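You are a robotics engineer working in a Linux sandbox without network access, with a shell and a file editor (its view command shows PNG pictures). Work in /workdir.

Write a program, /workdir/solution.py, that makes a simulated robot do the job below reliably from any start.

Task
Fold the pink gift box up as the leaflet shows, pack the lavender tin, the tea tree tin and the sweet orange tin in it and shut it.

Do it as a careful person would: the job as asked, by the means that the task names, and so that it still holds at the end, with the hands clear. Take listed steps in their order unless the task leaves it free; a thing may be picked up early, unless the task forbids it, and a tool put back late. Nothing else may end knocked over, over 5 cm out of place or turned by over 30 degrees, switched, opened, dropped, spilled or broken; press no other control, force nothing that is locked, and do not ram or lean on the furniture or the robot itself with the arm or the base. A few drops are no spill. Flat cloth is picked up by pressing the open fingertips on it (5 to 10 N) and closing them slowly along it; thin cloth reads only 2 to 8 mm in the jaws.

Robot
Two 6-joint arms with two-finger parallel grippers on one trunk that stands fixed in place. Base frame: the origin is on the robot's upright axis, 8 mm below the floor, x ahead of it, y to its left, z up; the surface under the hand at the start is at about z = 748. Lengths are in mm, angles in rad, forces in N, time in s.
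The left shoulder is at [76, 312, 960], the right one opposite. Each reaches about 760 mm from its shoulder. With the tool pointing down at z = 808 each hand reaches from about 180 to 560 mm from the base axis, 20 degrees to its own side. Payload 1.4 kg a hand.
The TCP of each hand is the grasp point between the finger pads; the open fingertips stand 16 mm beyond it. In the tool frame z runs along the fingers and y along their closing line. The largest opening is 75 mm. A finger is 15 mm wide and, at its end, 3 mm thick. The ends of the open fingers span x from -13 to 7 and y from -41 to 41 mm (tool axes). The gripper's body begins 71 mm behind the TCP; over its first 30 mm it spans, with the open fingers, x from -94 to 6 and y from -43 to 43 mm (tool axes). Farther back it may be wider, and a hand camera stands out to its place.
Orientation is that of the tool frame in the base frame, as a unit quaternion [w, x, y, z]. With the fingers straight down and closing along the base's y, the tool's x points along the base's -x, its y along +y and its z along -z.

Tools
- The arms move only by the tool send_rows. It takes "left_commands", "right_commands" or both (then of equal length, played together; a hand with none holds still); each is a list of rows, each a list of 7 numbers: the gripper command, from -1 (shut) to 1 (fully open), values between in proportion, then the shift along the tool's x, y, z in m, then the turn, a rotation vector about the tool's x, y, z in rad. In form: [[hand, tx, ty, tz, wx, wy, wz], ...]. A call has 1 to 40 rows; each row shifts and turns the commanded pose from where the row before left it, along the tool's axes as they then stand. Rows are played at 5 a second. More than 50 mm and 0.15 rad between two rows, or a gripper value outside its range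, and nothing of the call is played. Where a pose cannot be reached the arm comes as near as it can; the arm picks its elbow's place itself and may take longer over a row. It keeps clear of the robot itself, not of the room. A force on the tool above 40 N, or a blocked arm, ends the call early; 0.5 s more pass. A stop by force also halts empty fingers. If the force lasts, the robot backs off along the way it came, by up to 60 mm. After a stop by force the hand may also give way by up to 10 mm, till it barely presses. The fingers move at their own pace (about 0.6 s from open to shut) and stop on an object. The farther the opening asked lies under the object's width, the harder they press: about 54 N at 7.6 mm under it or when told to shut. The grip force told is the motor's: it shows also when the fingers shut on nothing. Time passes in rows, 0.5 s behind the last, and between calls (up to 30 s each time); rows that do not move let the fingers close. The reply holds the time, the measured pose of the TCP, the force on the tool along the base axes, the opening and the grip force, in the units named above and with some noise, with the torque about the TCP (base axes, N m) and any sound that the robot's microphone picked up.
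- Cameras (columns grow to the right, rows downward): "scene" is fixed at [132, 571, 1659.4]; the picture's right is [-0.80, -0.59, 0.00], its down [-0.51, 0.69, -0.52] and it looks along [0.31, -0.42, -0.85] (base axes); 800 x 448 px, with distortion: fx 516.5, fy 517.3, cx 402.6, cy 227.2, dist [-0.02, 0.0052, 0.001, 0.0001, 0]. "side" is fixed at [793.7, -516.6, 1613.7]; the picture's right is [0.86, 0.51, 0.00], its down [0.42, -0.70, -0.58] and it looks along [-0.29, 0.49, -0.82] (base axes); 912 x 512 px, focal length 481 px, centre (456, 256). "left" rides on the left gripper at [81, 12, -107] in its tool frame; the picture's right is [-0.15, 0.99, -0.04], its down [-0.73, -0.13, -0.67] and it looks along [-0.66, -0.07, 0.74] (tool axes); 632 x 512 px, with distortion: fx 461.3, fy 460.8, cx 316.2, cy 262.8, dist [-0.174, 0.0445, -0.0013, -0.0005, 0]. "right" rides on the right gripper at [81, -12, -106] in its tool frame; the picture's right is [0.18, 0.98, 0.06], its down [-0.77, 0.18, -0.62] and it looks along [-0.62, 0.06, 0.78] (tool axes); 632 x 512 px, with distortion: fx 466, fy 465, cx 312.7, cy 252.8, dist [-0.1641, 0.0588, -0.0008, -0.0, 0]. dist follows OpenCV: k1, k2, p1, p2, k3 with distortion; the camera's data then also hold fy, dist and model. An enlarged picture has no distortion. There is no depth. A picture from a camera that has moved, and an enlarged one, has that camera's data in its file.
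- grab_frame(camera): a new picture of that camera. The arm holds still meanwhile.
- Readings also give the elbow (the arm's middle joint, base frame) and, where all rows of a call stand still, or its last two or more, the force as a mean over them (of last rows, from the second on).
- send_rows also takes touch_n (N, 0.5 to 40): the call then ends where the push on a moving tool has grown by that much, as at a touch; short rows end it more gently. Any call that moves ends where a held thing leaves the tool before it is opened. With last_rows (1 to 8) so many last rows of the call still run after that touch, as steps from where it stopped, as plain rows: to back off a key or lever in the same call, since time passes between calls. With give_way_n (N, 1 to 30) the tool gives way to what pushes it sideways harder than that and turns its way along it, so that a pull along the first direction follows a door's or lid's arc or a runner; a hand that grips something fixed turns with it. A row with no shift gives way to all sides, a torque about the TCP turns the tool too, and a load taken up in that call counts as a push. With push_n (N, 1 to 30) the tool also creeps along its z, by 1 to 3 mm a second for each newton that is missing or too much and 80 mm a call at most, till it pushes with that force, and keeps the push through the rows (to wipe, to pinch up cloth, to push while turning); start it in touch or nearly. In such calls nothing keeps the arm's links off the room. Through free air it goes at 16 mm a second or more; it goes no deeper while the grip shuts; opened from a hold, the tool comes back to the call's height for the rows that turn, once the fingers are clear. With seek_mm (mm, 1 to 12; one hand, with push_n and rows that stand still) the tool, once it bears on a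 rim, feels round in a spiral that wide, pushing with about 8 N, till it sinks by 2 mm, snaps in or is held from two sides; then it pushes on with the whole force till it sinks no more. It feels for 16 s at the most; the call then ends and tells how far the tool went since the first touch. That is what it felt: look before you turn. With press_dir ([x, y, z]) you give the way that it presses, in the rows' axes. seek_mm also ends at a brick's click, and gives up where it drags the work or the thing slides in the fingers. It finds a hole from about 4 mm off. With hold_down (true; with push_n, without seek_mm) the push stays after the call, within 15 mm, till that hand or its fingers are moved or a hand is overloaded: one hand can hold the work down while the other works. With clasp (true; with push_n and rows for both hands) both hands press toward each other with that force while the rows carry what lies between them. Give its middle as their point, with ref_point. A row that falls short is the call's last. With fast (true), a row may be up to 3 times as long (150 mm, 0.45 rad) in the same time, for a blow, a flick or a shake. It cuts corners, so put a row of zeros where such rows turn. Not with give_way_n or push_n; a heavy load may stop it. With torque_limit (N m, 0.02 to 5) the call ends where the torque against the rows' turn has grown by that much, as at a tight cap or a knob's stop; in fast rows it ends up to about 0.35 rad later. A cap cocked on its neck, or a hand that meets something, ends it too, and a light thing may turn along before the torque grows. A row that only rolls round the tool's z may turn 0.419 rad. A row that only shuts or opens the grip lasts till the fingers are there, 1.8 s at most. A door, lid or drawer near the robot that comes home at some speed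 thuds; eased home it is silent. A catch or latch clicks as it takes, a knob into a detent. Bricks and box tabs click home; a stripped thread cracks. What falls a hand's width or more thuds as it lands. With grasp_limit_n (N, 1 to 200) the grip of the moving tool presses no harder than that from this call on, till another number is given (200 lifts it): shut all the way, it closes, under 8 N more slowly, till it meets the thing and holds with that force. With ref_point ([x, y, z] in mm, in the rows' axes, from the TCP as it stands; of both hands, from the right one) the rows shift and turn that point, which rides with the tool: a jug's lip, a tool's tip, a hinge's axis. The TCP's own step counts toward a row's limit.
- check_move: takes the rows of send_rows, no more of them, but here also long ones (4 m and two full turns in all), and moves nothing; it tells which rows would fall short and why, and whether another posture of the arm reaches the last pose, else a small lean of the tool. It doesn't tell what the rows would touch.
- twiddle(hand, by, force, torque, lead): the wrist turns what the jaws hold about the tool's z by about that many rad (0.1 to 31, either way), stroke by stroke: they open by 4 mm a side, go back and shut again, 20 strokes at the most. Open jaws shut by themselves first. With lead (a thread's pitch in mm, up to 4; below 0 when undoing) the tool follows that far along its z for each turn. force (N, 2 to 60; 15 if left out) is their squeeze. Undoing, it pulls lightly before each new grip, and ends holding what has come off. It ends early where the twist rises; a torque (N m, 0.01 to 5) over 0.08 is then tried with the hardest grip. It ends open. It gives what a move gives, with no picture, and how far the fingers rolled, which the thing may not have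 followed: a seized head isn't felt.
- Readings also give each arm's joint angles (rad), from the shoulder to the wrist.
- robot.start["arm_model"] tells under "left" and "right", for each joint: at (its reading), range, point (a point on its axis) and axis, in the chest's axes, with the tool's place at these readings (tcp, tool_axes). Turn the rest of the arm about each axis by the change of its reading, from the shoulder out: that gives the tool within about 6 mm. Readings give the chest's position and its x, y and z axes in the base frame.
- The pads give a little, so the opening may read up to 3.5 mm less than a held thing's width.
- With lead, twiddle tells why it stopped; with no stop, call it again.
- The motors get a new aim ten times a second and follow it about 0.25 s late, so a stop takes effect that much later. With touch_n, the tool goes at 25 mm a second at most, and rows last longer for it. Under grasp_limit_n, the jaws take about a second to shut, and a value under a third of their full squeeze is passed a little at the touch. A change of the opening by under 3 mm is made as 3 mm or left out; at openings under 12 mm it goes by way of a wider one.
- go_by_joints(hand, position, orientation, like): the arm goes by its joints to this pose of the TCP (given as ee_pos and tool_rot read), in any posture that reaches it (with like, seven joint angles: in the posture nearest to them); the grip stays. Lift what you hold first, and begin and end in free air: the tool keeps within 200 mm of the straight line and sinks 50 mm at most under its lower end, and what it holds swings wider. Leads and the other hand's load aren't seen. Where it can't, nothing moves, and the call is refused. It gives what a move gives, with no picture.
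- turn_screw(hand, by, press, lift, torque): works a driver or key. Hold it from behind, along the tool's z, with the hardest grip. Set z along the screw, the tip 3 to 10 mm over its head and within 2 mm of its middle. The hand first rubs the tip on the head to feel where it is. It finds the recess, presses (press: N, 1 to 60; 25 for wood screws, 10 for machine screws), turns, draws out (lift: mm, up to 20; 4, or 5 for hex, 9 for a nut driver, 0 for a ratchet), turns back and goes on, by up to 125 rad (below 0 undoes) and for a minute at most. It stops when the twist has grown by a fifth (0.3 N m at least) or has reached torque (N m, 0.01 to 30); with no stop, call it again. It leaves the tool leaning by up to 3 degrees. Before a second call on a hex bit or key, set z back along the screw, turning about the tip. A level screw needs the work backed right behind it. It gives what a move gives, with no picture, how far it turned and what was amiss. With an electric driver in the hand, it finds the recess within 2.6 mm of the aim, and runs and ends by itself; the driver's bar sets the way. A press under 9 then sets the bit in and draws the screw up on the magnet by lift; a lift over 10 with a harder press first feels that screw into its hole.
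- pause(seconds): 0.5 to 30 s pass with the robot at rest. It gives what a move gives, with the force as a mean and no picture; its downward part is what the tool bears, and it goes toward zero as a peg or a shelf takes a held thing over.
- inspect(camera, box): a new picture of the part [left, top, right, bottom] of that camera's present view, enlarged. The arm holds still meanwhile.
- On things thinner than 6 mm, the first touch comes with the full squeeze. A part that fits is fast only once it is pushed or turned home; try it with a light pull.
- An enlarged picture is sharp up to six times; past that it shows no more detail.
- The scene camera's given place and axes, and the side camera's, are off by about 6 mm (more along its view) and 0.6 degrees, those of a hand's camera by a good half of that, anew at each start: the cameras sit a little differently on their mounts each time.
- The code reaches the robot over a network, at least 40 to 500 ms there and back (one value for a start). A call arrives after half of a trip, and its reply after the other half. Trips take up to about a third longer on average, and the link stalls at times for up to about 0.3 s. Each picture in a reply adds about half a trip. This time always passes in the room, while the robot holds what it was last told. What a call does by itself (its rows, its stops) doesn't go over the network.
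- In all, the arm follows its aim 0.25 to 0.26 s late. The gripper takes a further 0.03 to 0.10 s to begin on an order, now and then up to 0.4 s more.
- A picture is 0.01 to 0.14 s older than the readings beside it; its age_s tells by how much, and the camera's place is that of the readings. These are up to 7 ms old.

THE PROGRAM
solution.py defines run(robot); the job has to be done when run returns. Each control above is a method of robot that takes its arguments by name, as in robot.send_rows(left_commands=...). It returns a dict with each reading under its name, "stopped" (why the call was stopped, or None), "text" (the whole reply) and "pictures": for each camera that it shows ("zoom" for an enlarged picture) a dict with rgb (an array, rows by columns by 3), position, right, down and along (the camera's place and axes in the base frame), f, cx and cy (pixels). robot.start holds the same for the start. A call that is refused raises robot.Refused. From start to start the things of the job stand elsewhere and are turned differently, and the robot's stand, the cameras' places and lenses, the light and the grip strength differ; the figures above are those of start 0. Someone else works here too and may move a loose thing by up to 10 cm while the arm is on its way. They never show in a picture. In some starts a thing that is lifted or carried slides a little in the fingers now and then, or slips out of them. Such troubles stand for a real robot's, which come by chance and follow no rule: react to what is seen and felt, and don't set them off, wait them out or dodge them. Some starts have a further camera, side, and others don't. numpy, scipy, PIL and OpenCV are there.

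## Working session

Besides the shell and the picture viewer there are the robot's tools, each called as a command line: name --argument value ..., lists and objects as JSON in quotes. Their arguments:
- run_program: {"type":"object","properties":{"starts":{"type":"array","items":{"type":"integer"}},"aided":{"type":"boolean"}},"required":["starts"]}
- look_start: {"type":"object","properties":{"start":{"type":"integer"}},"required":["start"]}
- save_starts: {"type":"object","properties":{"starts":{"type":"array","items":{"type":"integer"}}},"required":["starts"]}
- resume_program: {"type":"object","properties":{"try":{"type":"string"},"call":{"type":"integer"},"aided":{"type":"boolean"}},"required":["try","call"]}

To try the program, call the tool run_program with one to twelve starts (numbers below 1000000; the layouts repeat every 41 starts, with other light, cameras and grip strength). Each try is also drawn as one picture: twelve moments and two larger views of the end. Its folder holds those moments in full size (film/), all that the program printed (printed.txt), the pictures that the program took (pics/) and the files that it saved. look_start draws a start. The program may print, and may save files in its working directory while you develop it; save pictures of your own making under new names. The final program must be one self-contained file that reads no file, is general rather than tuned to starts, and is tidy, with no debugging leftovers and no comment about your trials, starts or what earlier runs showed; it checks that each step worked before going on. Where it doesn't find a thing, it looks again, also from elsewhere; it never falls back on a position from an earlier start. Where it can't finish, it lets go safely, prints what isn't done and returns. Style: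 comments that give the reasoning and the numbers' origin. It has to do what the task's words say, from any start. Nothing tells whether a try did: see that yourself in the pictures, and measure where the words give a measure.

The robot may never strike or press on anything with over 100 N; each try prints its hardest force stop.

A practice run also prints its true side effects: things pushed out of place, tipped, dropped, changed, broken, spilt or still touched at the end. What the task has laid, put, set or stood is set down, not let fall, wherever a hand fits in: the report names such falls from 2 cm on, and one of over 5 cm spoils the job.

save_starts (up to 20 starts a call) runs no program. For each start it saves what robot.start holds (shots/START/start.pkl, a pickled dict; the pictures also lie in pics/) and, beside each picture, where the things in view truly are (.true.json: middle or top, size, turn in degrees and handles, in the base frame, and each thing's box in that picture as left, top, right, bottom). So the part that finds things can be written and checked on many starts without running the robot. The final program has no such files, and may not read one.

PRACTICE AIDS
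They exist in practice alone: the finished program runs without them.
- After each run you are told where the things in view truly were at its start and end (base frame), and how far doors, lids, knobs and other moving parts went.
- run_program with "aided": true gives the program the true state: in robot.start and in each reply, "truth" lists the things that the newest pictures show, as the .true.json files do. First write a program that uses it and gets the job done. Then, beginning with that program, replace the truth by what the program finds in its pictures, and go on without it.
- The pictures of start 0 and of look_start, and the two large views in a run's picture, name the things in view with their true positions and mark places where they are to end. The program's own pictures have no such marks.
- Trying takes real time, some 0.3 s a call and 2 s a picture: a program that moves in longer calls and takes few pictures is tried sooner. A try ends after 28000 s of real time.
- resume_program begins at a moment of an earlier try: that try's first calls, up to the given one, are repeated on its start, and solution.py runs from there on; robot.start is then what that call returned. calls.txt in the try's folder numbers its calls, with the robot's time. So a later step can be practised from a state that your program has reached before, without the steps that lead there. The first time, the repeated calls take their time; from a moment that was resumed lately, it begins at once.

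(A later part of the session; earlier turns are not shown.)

View /workdir/runs/090_start4/film.png

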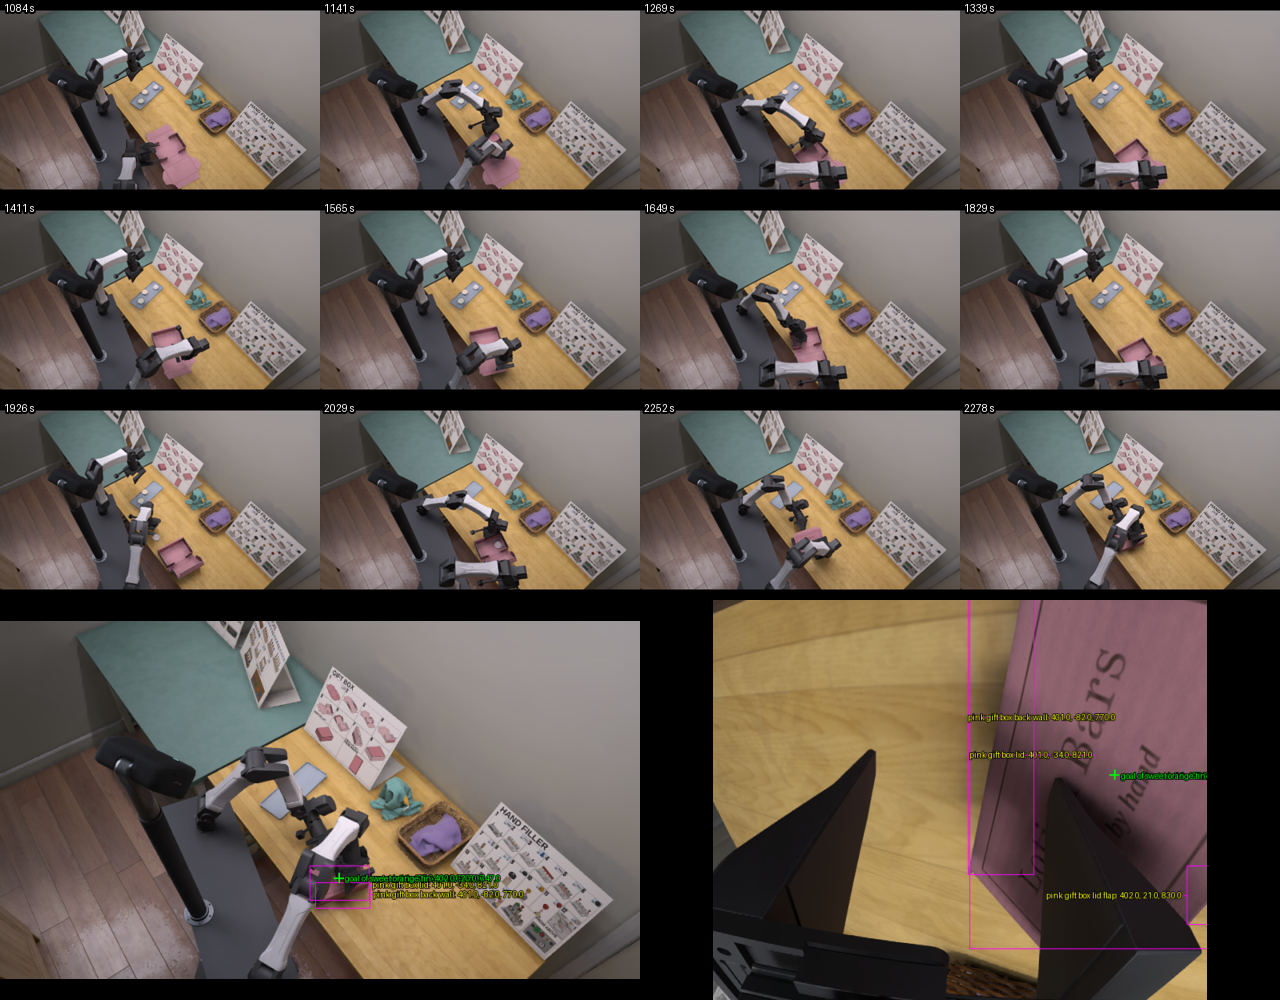

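```bash
cd /workdir && wc -l src/*.py && cat src/80_lid.py
```

```text
   125 src/10_kin.py
   118 src/20_box.py
   252 src/30_world.py
   227 src/35_edges.py
   101 src/37_table.py
   210 src/40_arm.py
   230 src/50_plan.py
   152 src/55_look.py
   135 src/60_fold.py
   106 src/65_push.py
   136 src/70_front.py
   148 src/75_carry.py
   142 src/78_tins.py
   191 src/80_lid.py
   129 src/90_main.py
  2402 total


LID_MOMENT = 210.0      # N mm
SHUT = {"back": (88, 3), "lid": (90, 10), "flap": (88, 0), "wing+": (90, 0), "wing-": (90, 0),
        "back ear+": (90, 0), "back ear-": (90, 0)}


def lift_way(arm, along, roll, pitch, backs):
    """The way of a hand that pinches the flap and so raises the lid and the back wall."""
    panel = PANELS["flap"]
    spot = panel.pivot + 24 * panel.outward + along * X
    axes = about(2, pitch) @ frame(-panel.outward, roll * X)
    poses = [arm.belief.panel_pose("flap", dict(back=back, lid=min(0.6 * back, rad(10)))) for back in backs]
    return Way(arm, [(R @ spot + t, R @ axes) for R, t in poses], np.outer(np.minimum(6 * backs, 1.5), Z),
               10 * abs(pitch), 30.0)


def lift_back(rig):
    belief = rig.belief
    backs = np.linspace(belief.angles()["back"], rad(40), 16)
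    choices = list(itertools.product(rig.arms.values(), (-30, 0, 30), (1, -1), rad([-30, -15, 0, 15, 30])))
    ways = [lift_way(*choice, backs[::3]) for choice in choices]
    spots = grid((-55, -28, 0, 28, 55), (-15, 0, 15))
    score, number, spot, axes = plan_pair(rig, ways, spots, 0.02 * np.abs(spots[:, 0]) - 0.1 * spots[:, 1],
                                          belief.card())
    yield score
    arm = ways[number].arm
    park(rig, arm)
    hold(rig, rig.other(arm), spot, axes, 16)
    come_over(rig, arm, ways[number].tips[0], ways[number].axes[0], 30.0)
    glance(rig, arm)
    way = lift_way(*choices[number], np.r_[backs, [backs[-1]] * 12, np.linspace(backs[-1], sprung(backs[-1]), 8)])
    sink(rig, arm, way.tips[0], way.axes[0])
    belief.doubt(["back", "lid", "flap"], [8, 3, 6])
    shut(rig, arm, 20)
    follow(rig, way)
    rig.move(arm, [arm.goal], np.zeros(3), 30.0)
    belief.expect("back", sprung(backs[-1]), 8)
    park(rig, arm)
    let_go(rig, rig.other(arm))


def lid_way(arm, along, roll, pitch, lean, stages, opening=0.0):
    """The way of a hand that pushes the back wall upright and the lid over and down.

    Each stage gives the back wall's angle, the lid's, and the share of the push that is due.
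    """
    hand, wall, lid, steps = Straddle(arm, "back", along, roll, pitch), LID_Y - WALL_Y, FLAP_Y - LID_Y, []
    for back, bend, share in stages:
        # The lid's front edge lies on the finger's back at first, later its face on the fingertip.
        out, lever = np.exp(1j * (back + bend)), np.interp(back + bend, [1.3, 1.9], [lid - 18, 58])
        edge = wall * np.exp(1j * back) + (lid - 1j * SKIN) * out
        slope = max(back + bend, np.pi / 2 + lean + 0.17)
        corner = 3.1 * np.clip(5 * np.sin(slope - lean), -1, 1)
        tip = edge - (lid - lever) * np.exp(1j * slope) + corner * np.exp(1j * lean) - 12 * min(share, 0)
        push = (max(share, 0) * np.interp(bend, [0.2, 0.4], [PANELS["back"].moment / (lever + wall), LID_MOMENT / lever])
                * (1j - np.interp(back + bend, [0.3, 1.2], [1.0, 0.35])) * out)
        steps.append((hand.pose(tip, lean, opening / 2), hand.force(-push.real, -push.imag)))
    return Way(arm, *zip(*steps), 15 * abs(pitch) + 0.03 * abs(along), opening)


def tuck_way(arm, along, axes, stages):
    """The way of a fingertip that pushes the flap in; stages give the lid's angle, the flap's and the push."""
    belief, steps = arm.belief, []
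    for lid, flap, force in stages:
        R, t = belief.panel_pose("flap", dict(back=rad(89), lid=lid, flap=flap))
        corner = axes @ (np.clip(3 * R[:, 2] @ axes, -1, 1) * [7, 3.1, 0])
        tip = R @ [along, FLAP_Y + 29, -SKIN] + t - corner
        tip[2] = max(tip[2], belief.table() + TOP_Y - WALL_Y + 6 + standing(axes)[2])
        # Square to the flap, the push would drive the lid down; friction lets it point higher.
        steps.append(((tip, axes), force * (R[:, 2] - np.interp(flap, rad([85, 106]), [0.45, 0.15]) * R[:, 1])))
    return Way(arm, *zip(*steps))


class LidHand:
    """An open hand with its inner finger on the half shut lid and its outer one behind the back wall."""

    def __init__(self, arm):
        self.arm, self.turn = arm, arm.belief.box_pose()[1]
        self.hinge = arm.belief.on_panel("back", PANELS["lid"].pivot, dict(back=np.pi / 2))
        self.outer = np.sign(arm.pose()[1][:, 1] @ self.turn[:, 1])

    def lever(self):
        """From the lid's crease to the inner fingertip, in the box's axes."""
        tip, axes = self.arm.pose()
        tip = tip - axes @ [7 * np.clip(5 * axes[2, 0], -1, 1), self.outer * self.arm.opening / 2, 0]
        return (tip - self.hinge) @ self.turn

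    def angle(self):
        _, back, up = self.lever()
        return np.arctan2(-back, up) + SKIN / np.hypot(back, up)

    def span(self):
        """The opening at which the outer finger touches the wall."""
        return (SKIN - self.lever()[1]) / abs(self.arm.pose()[1][:, 1] @ self.turn[:, 1])

    def way(self, angles, moments, backing=0.0):
        """The hand turns with the lid."""
        (tip, _), (goal, axes), lever = self.arm.pose(), self.arm.pose(self.arm.goal), self.lever()
        turns = [rot(self.turn[:, 0] * turn) for turn in np.asarray(angles) - self.angle()]
        down = [Z / ((turn @ self.turn @ lever) @ self.turn[:, 1]) for turn in turns]
        return Way(self.arm, [(goal + (turn - np.eye(3)) @ (tip - self.hinge), turn @ axes) for turn in turns],
                   np.reshape(moments, (-1, 1)) * down - np.reshape(backing, (-1, 1)) * self.turn[:, 1])


def follow_both(rig, *ways):
    rig.play({way.arm: way.arm.steps(way.arm.joints(way.tips, way.axes)[0], way.forces) for way in ways})


def up_and_over(belief, last):
    """Stages that take the lid from where it rests to this angle on the upright back wall."""
    back, lid = belief.angles()["back"], belief.angles()["lid"]
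    bent = max(lid, rad(10))
    return ([(back, lid, share) for share in (-1, -0.3, 0)]
            + [(angle, bent, min(0.5 + angle - back, 1)) for angle in np.arange(back, np.pi / 2, 0.07)]
            + [(np.pi / 2, angle, 1) for angle in np.r_[bent:last:0.07, max(bent, last)]])


def raise_back(rig):
    belief = rig.belief
    stages = up_and_over(belief, 0)
    stages += stages[-1:] * 12 + [(rad(a), rad(6), (a - 46) / 80) for a in range(88, 30, -4)]
    choices = list(itertools.product(rig.arms.values(), (-30, 0, 30), (1, -1), rad([-30, -15, 0, 15, 30]),
                                     rad([-35, -20])))
    ways = [lid_way(*choice, stages[::4]) for choice in choices]
    card = np.r_[belief.card(), belief.card(carried("lid"), dict(back=np.pi / 2, lid=rad(15)))]
    spots = grid((-55, -28, 0, 28, 55), (-20, -5))
    score, number, spot, axes = plan_pair(rig, ways, spots, 0.05 * np.abs(spots[:, 0]), card)
    yield score
    arm = ways[number].arm
    park(rig, arm)
    hold(rig, rig.other(arm), spot, axes, 16)
    come_over(rig, arm, ways[number].tips[0], ways[number].axes[0])
    glance(rig, arm)
    way = lid_way(*choices[number], stages)
    sink(rig, arm, way.tips[0], way.axes[0])
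    belief.doubt(["back", "lid"], [15, 6])
    follow(rig, way)
    belief.expect("back", rad(45), 15)
    park(rig, arm)
    let_go(rig, rig.other(arm))


def close_lid(rig):
    belief = rig.belief
    flap, over = belief.angles()["flap"], up_and_over(belief, rad(50))
    choices = list(itertools.product(rig.arms.values(), (-30, 0, 30), (1, -1), rad([-30, -15, 0, 15, 30]),
                                     [rad(-40)]))
    ways = [lid_way(*choice, over[::3], FULL_OPENING) for choice in choices]
    card = np.concatenate([belief.card(carried("lid"), dict(back=np.pi / 2, lid=rad(a))) for a in (0, 20, 35, 50)])
    spots = grid((-50, -25, 0, 25, 50), [3.6 - WALL_Y]) + (TOP_Y - WALL_Y + 1) * Z
    score, number, spot, axes = plan_pair(rig, ways, spots, 0.1 * np.abs(spots[:, 0]), card)
    yield score
    arm, choice = ways[number].arm, choices[number]
    holder = rig.other(arm)
    park(rig, arm)
    hold(rig, holder, spot, axes, 11)
    come_over(rig, arm, ways[number].tips[0], ways[number].axes[0], FULL_OPENING)
    glance(rig, arm)
    way = lid_way(*choice, over, FULL_OPENING)
    sink(rig, arm, way.tips[0], way.axes[0])
    belief.outcomes = [SHUT, {"back": (50, 8), "lid": (35, 20), "flap": (60, 20)}]
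    follow(rig, way, counter=1.0)
    rig.move(holder, [holder.goal] * 3, np.outer([0.6, 0.25, 0], holder.force))
    tip, outward = holder.pose(holder.goal)[0], -belief.box_pose()[1] @ Y
    rig.travel(holder, holder.line([(tip + 6 * Z + 5 * outward, axes), (tip + 12 * Z + 35 * outward, axes)]))
    hand = LidHand(arm)
    for share in (0.6, 0.9):
        follow_both(rig, hand.way(hand.angle() + np.linspace(0, share * (rad(59) - hand.angle()), 3), 0.7 * LID_MOMENT))
        P(np.degrees(hand.angle()), hand.lever(), hand.span())  # DEV
    rig.move(arm, [arm.goal], None, hand.span())
    lid = hand.angle()
    rig.travel(holder, holder.line([(tuck_way(holder, spot[0], axes, [(lid, flap - 0.25, 0)]).tips[0], axes)]))
    stages = ([(lid, angle, np.interp(angle, [flap - 0.05, flap + 0.05, rad(104)], [0, 3, 6.5]))
               for angle in np.linspace(flap - 0.1, rad(108), 10)]
              + [(angle, rad(108), 6.5) for angle in np.linspace(lid, rad(73), 7)]
              + [(rad(74), rad(100), 3), (rad(75), rad(92), 0), (rad(76), rad(60), 0)])
    lids, _, pushes = np.transpose(stages)
    follow_both(rig, tuck_way(holder, spot[0], axes, stages),
                hand.way(lids, np.interp(lids, rad([68, 73]), [0.8, 2]) * LID_MOMENT, pushes))
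    # Nothing but the flap's friction stops the lid, so the push grows until it lies level.
    for share in np.arange(1.6, 4, 0.3):
        if hand.angle() < rad(87):
            follow_both(rig, hand.way(np.linspace(hand.angle(), rad(89), 4), share * LID_MOMENT))
    rig.wait(5)
    park(rig, holder)
    let_go(rig, arm)


def lid_shut(belief):
    return belief.angles()["back"] + belief.angles()["lid"] > rad(170)
```

```bash
cd /workdir && cat src/90_main.py
```

```text
# ---------------------------------------------------------------------------
# The job
# ---------------------------------------------------------------------------

def withdraw(rig):
    """Let go of everything and take both hands up, the one that holds the box down last."""
    for arm in sorted(rig.arms.values(), key=lambda arm: arm.opening < 1):
        try:
            tip, axes = arm.pose()
            arm.goal, arm.bearing = arm.q + arm.slack(), 0.0
            rig.move(arm, [arm.goal] * 3, np.outer([0.6, 0.25, 0], arm.force))
            if arm.squeeze > 20 and abs(arm.opening - 2 * TIN_RADIUS) < 5:
                rig.move(arm, arm.line([(np.r_[tip[:2], rig.belief.table() + 5], axes)], 6))
                arm.goal = arm.q + arm.slack()
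            if arm.opening > 1:
                rig.move(arm, [arm.goal] * 2, None, [arm.grip, min(arm.opening + 45, FULL_OPENING)])
            rise(rig, arm)
        except Failed:
            rig.anchor(arm)
            rig.move(arm, arm.swing(arm.goal - [0, 0.3, 0.15, 0, 0, 0]), np.zeros(3), FULL_OPENING)
    rig.belief.nudged(15.0)


def attempt(rig, step, *details):
    """Try a step once, and see what has come of it."""
    try:
        make_room(rig, lambda: step(rig, *details))
        perform(step(rig, *details))
    except (Failed, rig.robot.Refused) as trouble:
        print("trouble:", trouble)
        P("TROUBLE", trouble, traceback.format_exc().count("\n"), [f.name for f in traceback.extract_tb(trouble.__traceback__)])  # DEV
        withdraw(rig)
    for arm in rig.arms.values():
        if arm.adrift:
            rig.anchor(arm)
    rig.belief.nudged(3.0)
    rig.belief.doubt([name for name, spread in rig.belief.spreads().items() if 0 < spread < rad(3)], 1.5)
    observe(rig)


def achieve(rig, done, step, *details, tries=4):
    for _ in range(tries):
        if done():
            return
        attempt(rig, step, *details)
    if not done():
        raise Failed(f"{tries} tries did not do it")


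def stands(rig, name, degrees):
    return lambda: rig.belief.angles()[name] > rad(degrees)


def fold_up(rig, name, fold, least):
    """Fold a panel over to `fold` degrees, or farther if it then springs back to under `least`."""
    for tried in range(6):
        before = rig.belief.angles()[name]
        if before > rad(least - 3 * max(tried - 3, 0)):
            return
        attempt(rig, raise_panel, name, rad(min(fold, 175)))
        if before > rad(20):
            fold += np.clip((least + 4 - np.degrees(rig.belief.angles()[name])) / 0.64, 0, 10)
    if not stands(rig, name, least - 10)():
        raise Failed(f"the {name} does not stay up")


def fold_sides(rig):
    for name in sorted(("side+", "side-"), key=lambda name: -next(raise_panel(rig, name, 0))):
        fold_up(rig, name, 163, 86)


def fold_ears(rig):
    for name in ("front ear+", "front ear-", "back ear+", "back ear-"):
        achieve(rig, stands(rig, name, 76), fold_ear, name)


def fold_front(rig):
    achieve(rig, lambda: inner_height(rig.belief) > 11, raise_panel, "inner", rad(50))
    for _ in range(6):
        attempt(rig, roll_front)
        if front_stands(rig.belief):
            attempt(rig, press_front)
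        if rig.clicked and front_stands(rig.belief):
            return
    raise Failed("the front's tabs do not click home")


def fold_lid(rig):
    fold_up(rig, "wing+", 156, 84)
    fold_up(rig, "wing-", 156, 84)
    fold_up(rig, "flap", 121, 58)


def fold_back(rig):
    achieve(rig, stands(rig, "back", 9), lift_back)
    achieve(rig, stands(rig, "back", 33), raise_back)


def pack_tins(rig):
    def done(name):
        locate_tin(rig, name)
        return packed(rig.belief, name)

    for name in TIN_RINGS:
        achieve(rig, lambda: done(name), pack_tin, name, tries=8)


def shut_box(rig):
    achieve(rig, lambda: lid_shut(rig.belief), close_lid)


STAGES = [("finding the things", survey), ("folding the sides up", fold_sides), ("folding the ears in", fold_ears),
          ("rolling the front wall in", fold_front), ("folding the lid's wings and flap", fold_lid),
          ("raising the back wall", fold_back), ("packing the tins", pack_tins), ("shutting the lid", shut_box)]


def run(robot):
    rig = Rig(robot)
    for number, (_, stage) in enumerate(STAGES):
        try:
            stage(rig)
        except (Failed, robot.Refused) as trouble:
            print(f"Not done: {', '.join(name for name, _ in STAGES[number:])} ({trouble}).")
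            withdraw(rig)
            break
    for arm in rig.arms.values():
        park(rig, arm)
```

```bash
cd /workdir && cat src/40_arm.py
```

```text
# ---------------------------------------------------------------------------
# Moving the arms
# ---------------------------------------------------------------------------

STIFFNESS = np.array([80, 80, 80, 10, 10, 10]) * 1e3    # N mm per rad, from pressing on the table
STICTION = np.array([4, 14, 9, 8, 9, 7]) * 1e-3         # rad that each joint trails its command
FLEX = 0.085            # the gears give by this share of what the motors do, unseen by the readings
MOST_LAG = 178.0        # mm; a tool that lags its command by about 200 counts as blocked
FULL_OPENING = 75.0


def quaternion(R):
    vector = rotvec(R)
    angle = np.linalg.norm(vector)
    return [float(v) for v in np.r_[np.cos(angle / 2), np.sin(angle / 2) * unit(vector)]]


class Arm:
    """One arm: its readings, the pose last commanded, and paths turned into rows."""

    def __init__(self, belief, hand, start):
        self.belief, self.hand, self.chain = belief, hand, belief.chains[hand]
        self.read(start)
        self.command = self.q.copy()        # joints of the commanded pose
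        self.goal = self.q.copy()           # joints that this command is meant to give
        self.heading = np.zeros(6)          # which way each joint last moved, -1 to 1
        self.droop = np.zeros(6)            # what each joint has been found to fall short by
        self.force = np.zeros(3)            # what the fingertip is told to press with
        self.bearing = 0.0                  # where between the fingers, along the tool's y
        self.grip = FULL_OPENING
        self.adrift = True                  # the robot's commanded pose may differ from ours
        picture = start["pictures"][hand]
        p, R = self.chain.forward(self.q)
        axes = np.array([picture[key] for key in ("right", "down", "along")]).T
        self.mount = R.T @ (picture["position"] - p), R.T @ axes

    def read(self, reply):
        q = self.chain.from_reading(reply[self.hand + "_joint angles"])
        # The angles are rounded to 1 mrad, the position more finely: let it correct them.
        J = self.chain.tip_jacobian(q)
        miss = reply[self.hand + "_ee_pos"] - self.chain.forward(q)[0]
        self.q = q + J @ np.linalg.solve(J.T @ J + 1e4 * np.eye(3), miss)
        self.opening = reply[self.hand + "_opening"]
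        self.squeeze = reply[self.hand + "_grasp_force"]
        self.felt = np.array(reply[self.hand + "_force"], float)

    def give(self, q, force):
        """How far the motors lag their command while the fingertip presses with that force."""
        J = self.chain.tip_jacobian(q, self.bearing)
        return (J @ np.asarray(force, float)[..., None])[..., 0] / STIFFNESS

    def slack(self):
        """True less read angles from the load, and from 0.15 degrees of play in the first gear."""
        return self.heading * [-0.0026, 0, 0, 0, 0, 0] - FLEX * self.give(self.q, self.force)

    def pose(self, q=None):
        """True fingertip and tool axes, by default as now read."""
        p, R = self.belief.tool_pose(self.hand, self.q + self.slack() if q is None else q)
        return p + R @ TIP, R

    def loaded(self, q, force):
        """The command under which the fingertip, held at joints q, presses with that force."""
        give = (1 + FLEX) * self.give(q, force)
        lag = np.linalg.norm(self.chain.forward(q + give)[0] - self.chain.forward(q)[0], axis=-1, keepdims=True)
        return q + give * MOST_LAG / np.maximum(lag, MOST_LAG)

    def joints(self, tips, axes):
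        return self.belief.joints_for(self.hand, np.asarray(tips, float), np.asarray(axes))

    def rest(self):
        """Joint angles that fold the arm away to its own side, with the hand high up."""
        return np.array([0.35 * np.sign(self.chain.base[1]), 0.0, 1.75, 1.25, 0.0, 0.0])

    def line(self, poses, step=15.0):
        """Joint goals, one a row, along straight lines through these (fingertip, axes) poses."""
        tips, axes = [], []
        tip, R = self.pose(self.goal)
        for next_tip, next_R in poses:
            turn = rotvec(next_R @ R.T)
            count = int(np.ceil(max(np.linalg.norm(next_tip - tip), 170 * np.linalg.norm(turn), 0.1) / step))
            for share in np.arange(1, count + 1) / count:
                tips.append(tip + share * (next_tip - tip))
                axes.append(rot(share * turn) @ R)
            tip, R = next_tip, next_R
        goals, room = self.joints(tips, axes)
        if room.min() < -0.02:
            raise Failed(f"the {self.hand} hand cannot reach along its way")
        return goals

    def swing(self, goal):
        """Joint goals straight to the given one, eased at both ends."""
        coarse = self.chain.forward(np.linspace(self.goal, goal, 9))
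        length = max(np.linalg.norm(np.diff(coarse[0], axis=0), axis=1).sum() / 26,
                     sum(np.linalg.norm(rotvec(b @ a.T)) for a, b in zip(coarse[1], coarse[1][1:])) / 0.085)
        share = np.linspace(0, 1, int(length) + 3)[1:, None]
        return self.goal + share ** 2 * (3 - 2 * share) * (goal - self.goal)

    def rows(self, goal, force, grip):
        """Rows that lead the soft joints to the goal, ahead by their friction and load."""
        self.heading = np.clip(self.heading + (goal - self.goal) / 0.003, -1, 1)
        self.goal, self.force, self.grip = goal, force, float(np.clip(grip, 0, FULL_OPENING))
        command = self.loaded(goal, force) + STICTION * self.heading + self.droop
        return self.rows_to(np.clip(command, self.chain.low + 0.03, self.chain.high - 0.03))

    def steps(self, goals, forces=None, grips=None):
        """(joint goal, fingertip force, opening) for each row; the last two stay if not given."""
        return list(zip(goals, np.broadcast_to(self.force if forces is None else forces, (len(goals), 3)),
                        np.broadcast_to(self.grip if grips is None else grips, len(goals))))

    def relax(self):
        """After a stop the robot counts its rows from about where the arm has got to."""
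        self.command, self.goal, self.force = self.q.copy(), self.q.copy(), np.zeros(3)
        self.adrift = True

    def rows_to(self, command):
        (p, next_p), (R, next_R) = self.chain.forward(np.array([self.command, command]))
        shift, turn = R.T @ (next_p - p), rotvec(R.T @ next_R)
        if np.linalg.norm(shift) > 48 or np.linalg.norm(turn) > 0.145:      # a row's limits
            return self.rows_to((self.command + command) / 2) + self.rows_to(command)
        self.command = command
        return [[2 * self.grip / FULL_OPENING - 1, *map(float, shift / 1000), *map(float, turn)]]


class Rig:
    """Both arms and the cameras, with the belief that they feed."""

    def __init__(self, robot):
        self.robot = robot
        self.belief = Belief(robot.start)
        self.arms = {hand: Arm(self.belief, hand, robot.start) for hand in HANDS}
        self.left, self.right = self.arms["left"], self.arms["right"]
        self.clicked = False                # the microphone has heard the front's tabs go home

    def other(self, arm):
        return self.left if arm is self.right else self.right

    def take(self, reply):
        for arm in self.arms.values():
            arm.read(reply)
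            if reply["stopped"]:
                arm.relax()
        self.clicked |= bool(re.search("heard:.*click", reply["text"]))

    def wait(self, seconds):
        reply = self.robot.pause(seconds=seconds)
        self.take(reply)
        if reply["stopped"]:
            raise Failed(reply["stopped"])

    def play(self, steps, slips=10, **options):
        """Run the steps of one arm, or equally many of both at once."""
        done, count = 0, min(map(len, steps.values()))
        while done < count:
            before = {arm: dict(vars(arm)) for arm in steps}
            rows, reached = {arm.hand + "_commands": [] for arm in steps}, []
            while done < count and len(reached) < 33:   # a step may take several of the 40 rows
                parts = [arm.rows(*steps[arm][done]) for arm in steps]
                done += 1
                reached += [done] * max(map(len, parts))
                for own, part in zip(rows.values(), parts):
                    own += part + [part[-1][:1] + [0.0] * 6] * (len(reached) - len(own) - len(part))
            # A row that falls short would shift all later ones, so none may.
            verdict = self.robot.check_move(**rows)["text"]
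            if "would fall short" in verdict:
                for arm, state in before.items():
                    vars(arm).update(state)
                raise Failed(verdict)
            reply = self.robot.send_rows(**rows, **options)
            self.take(reply)
            if reply["stopped"] or "out of reach" in reply["text"]:
                for arm in steps:
                    arm.relax()
                # Card that comes off one finger in the course of a fold ends a call too.
                slip = re.search(r"stopped in row (\d+).*left the tool", reply["text"])
                if not (slip and slips):
                    raise Failed(reply["stopped"] or "an arm fell short")
                done = min(reached[min(int(slip[1]), len(reached)) - 1], count - 1)
                slips -= 1

    def anchor(self, arm):
        """Rows are relative, so tell the robot outright which pose they are to count from."""
        p, R = arm.chain.forward(arm.q)
        arm.relax()
        self.take(self.robot.go_by_joints(hand=arm.hand, position=[float(v) for v in p],
                                          orientation=quaternion(R)))
        arm.adrift = False

    def move(self, arm, goals, forces=None, grips=None, **options):
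        self.play({arm: arm.steps(goals, forces, grips)}, **options)

    def travel(self, arm, goals):
        """A move that ends in free air, where any miss tells how the joints droop."""
        self.move(arm, goals, np.zeros(3))
        if np.linalg.norm(arm.pose()[0] - arm.pose(arm.goal)[0]) > 14:
            raise Failed(f"the {arm.hand} hand has met something")
        arm.droop = arm.droop + 0.3 * np.clip(arm.goal - arm.q, -0.008, 0.008)

    def view(self, camera, box=None):
        """A new picture, or an enlarged part of one, with the arms blanked out."""
        if box is None:
            picture = self.robot.grab_frame(camera=camera)["pictures"][camera]
        else:
            picture = self.robot.inspect(camera=camera, box=box)["pictures"]["zoom"]
        view = View(self.belief, camera, picture, self.arms.get(camera))
        for arm in self.arms.values():
            if arm.hand != camera:
                view.hide(balls(arm.chain, arm.q, arm.opening), RADII)
        return view
```

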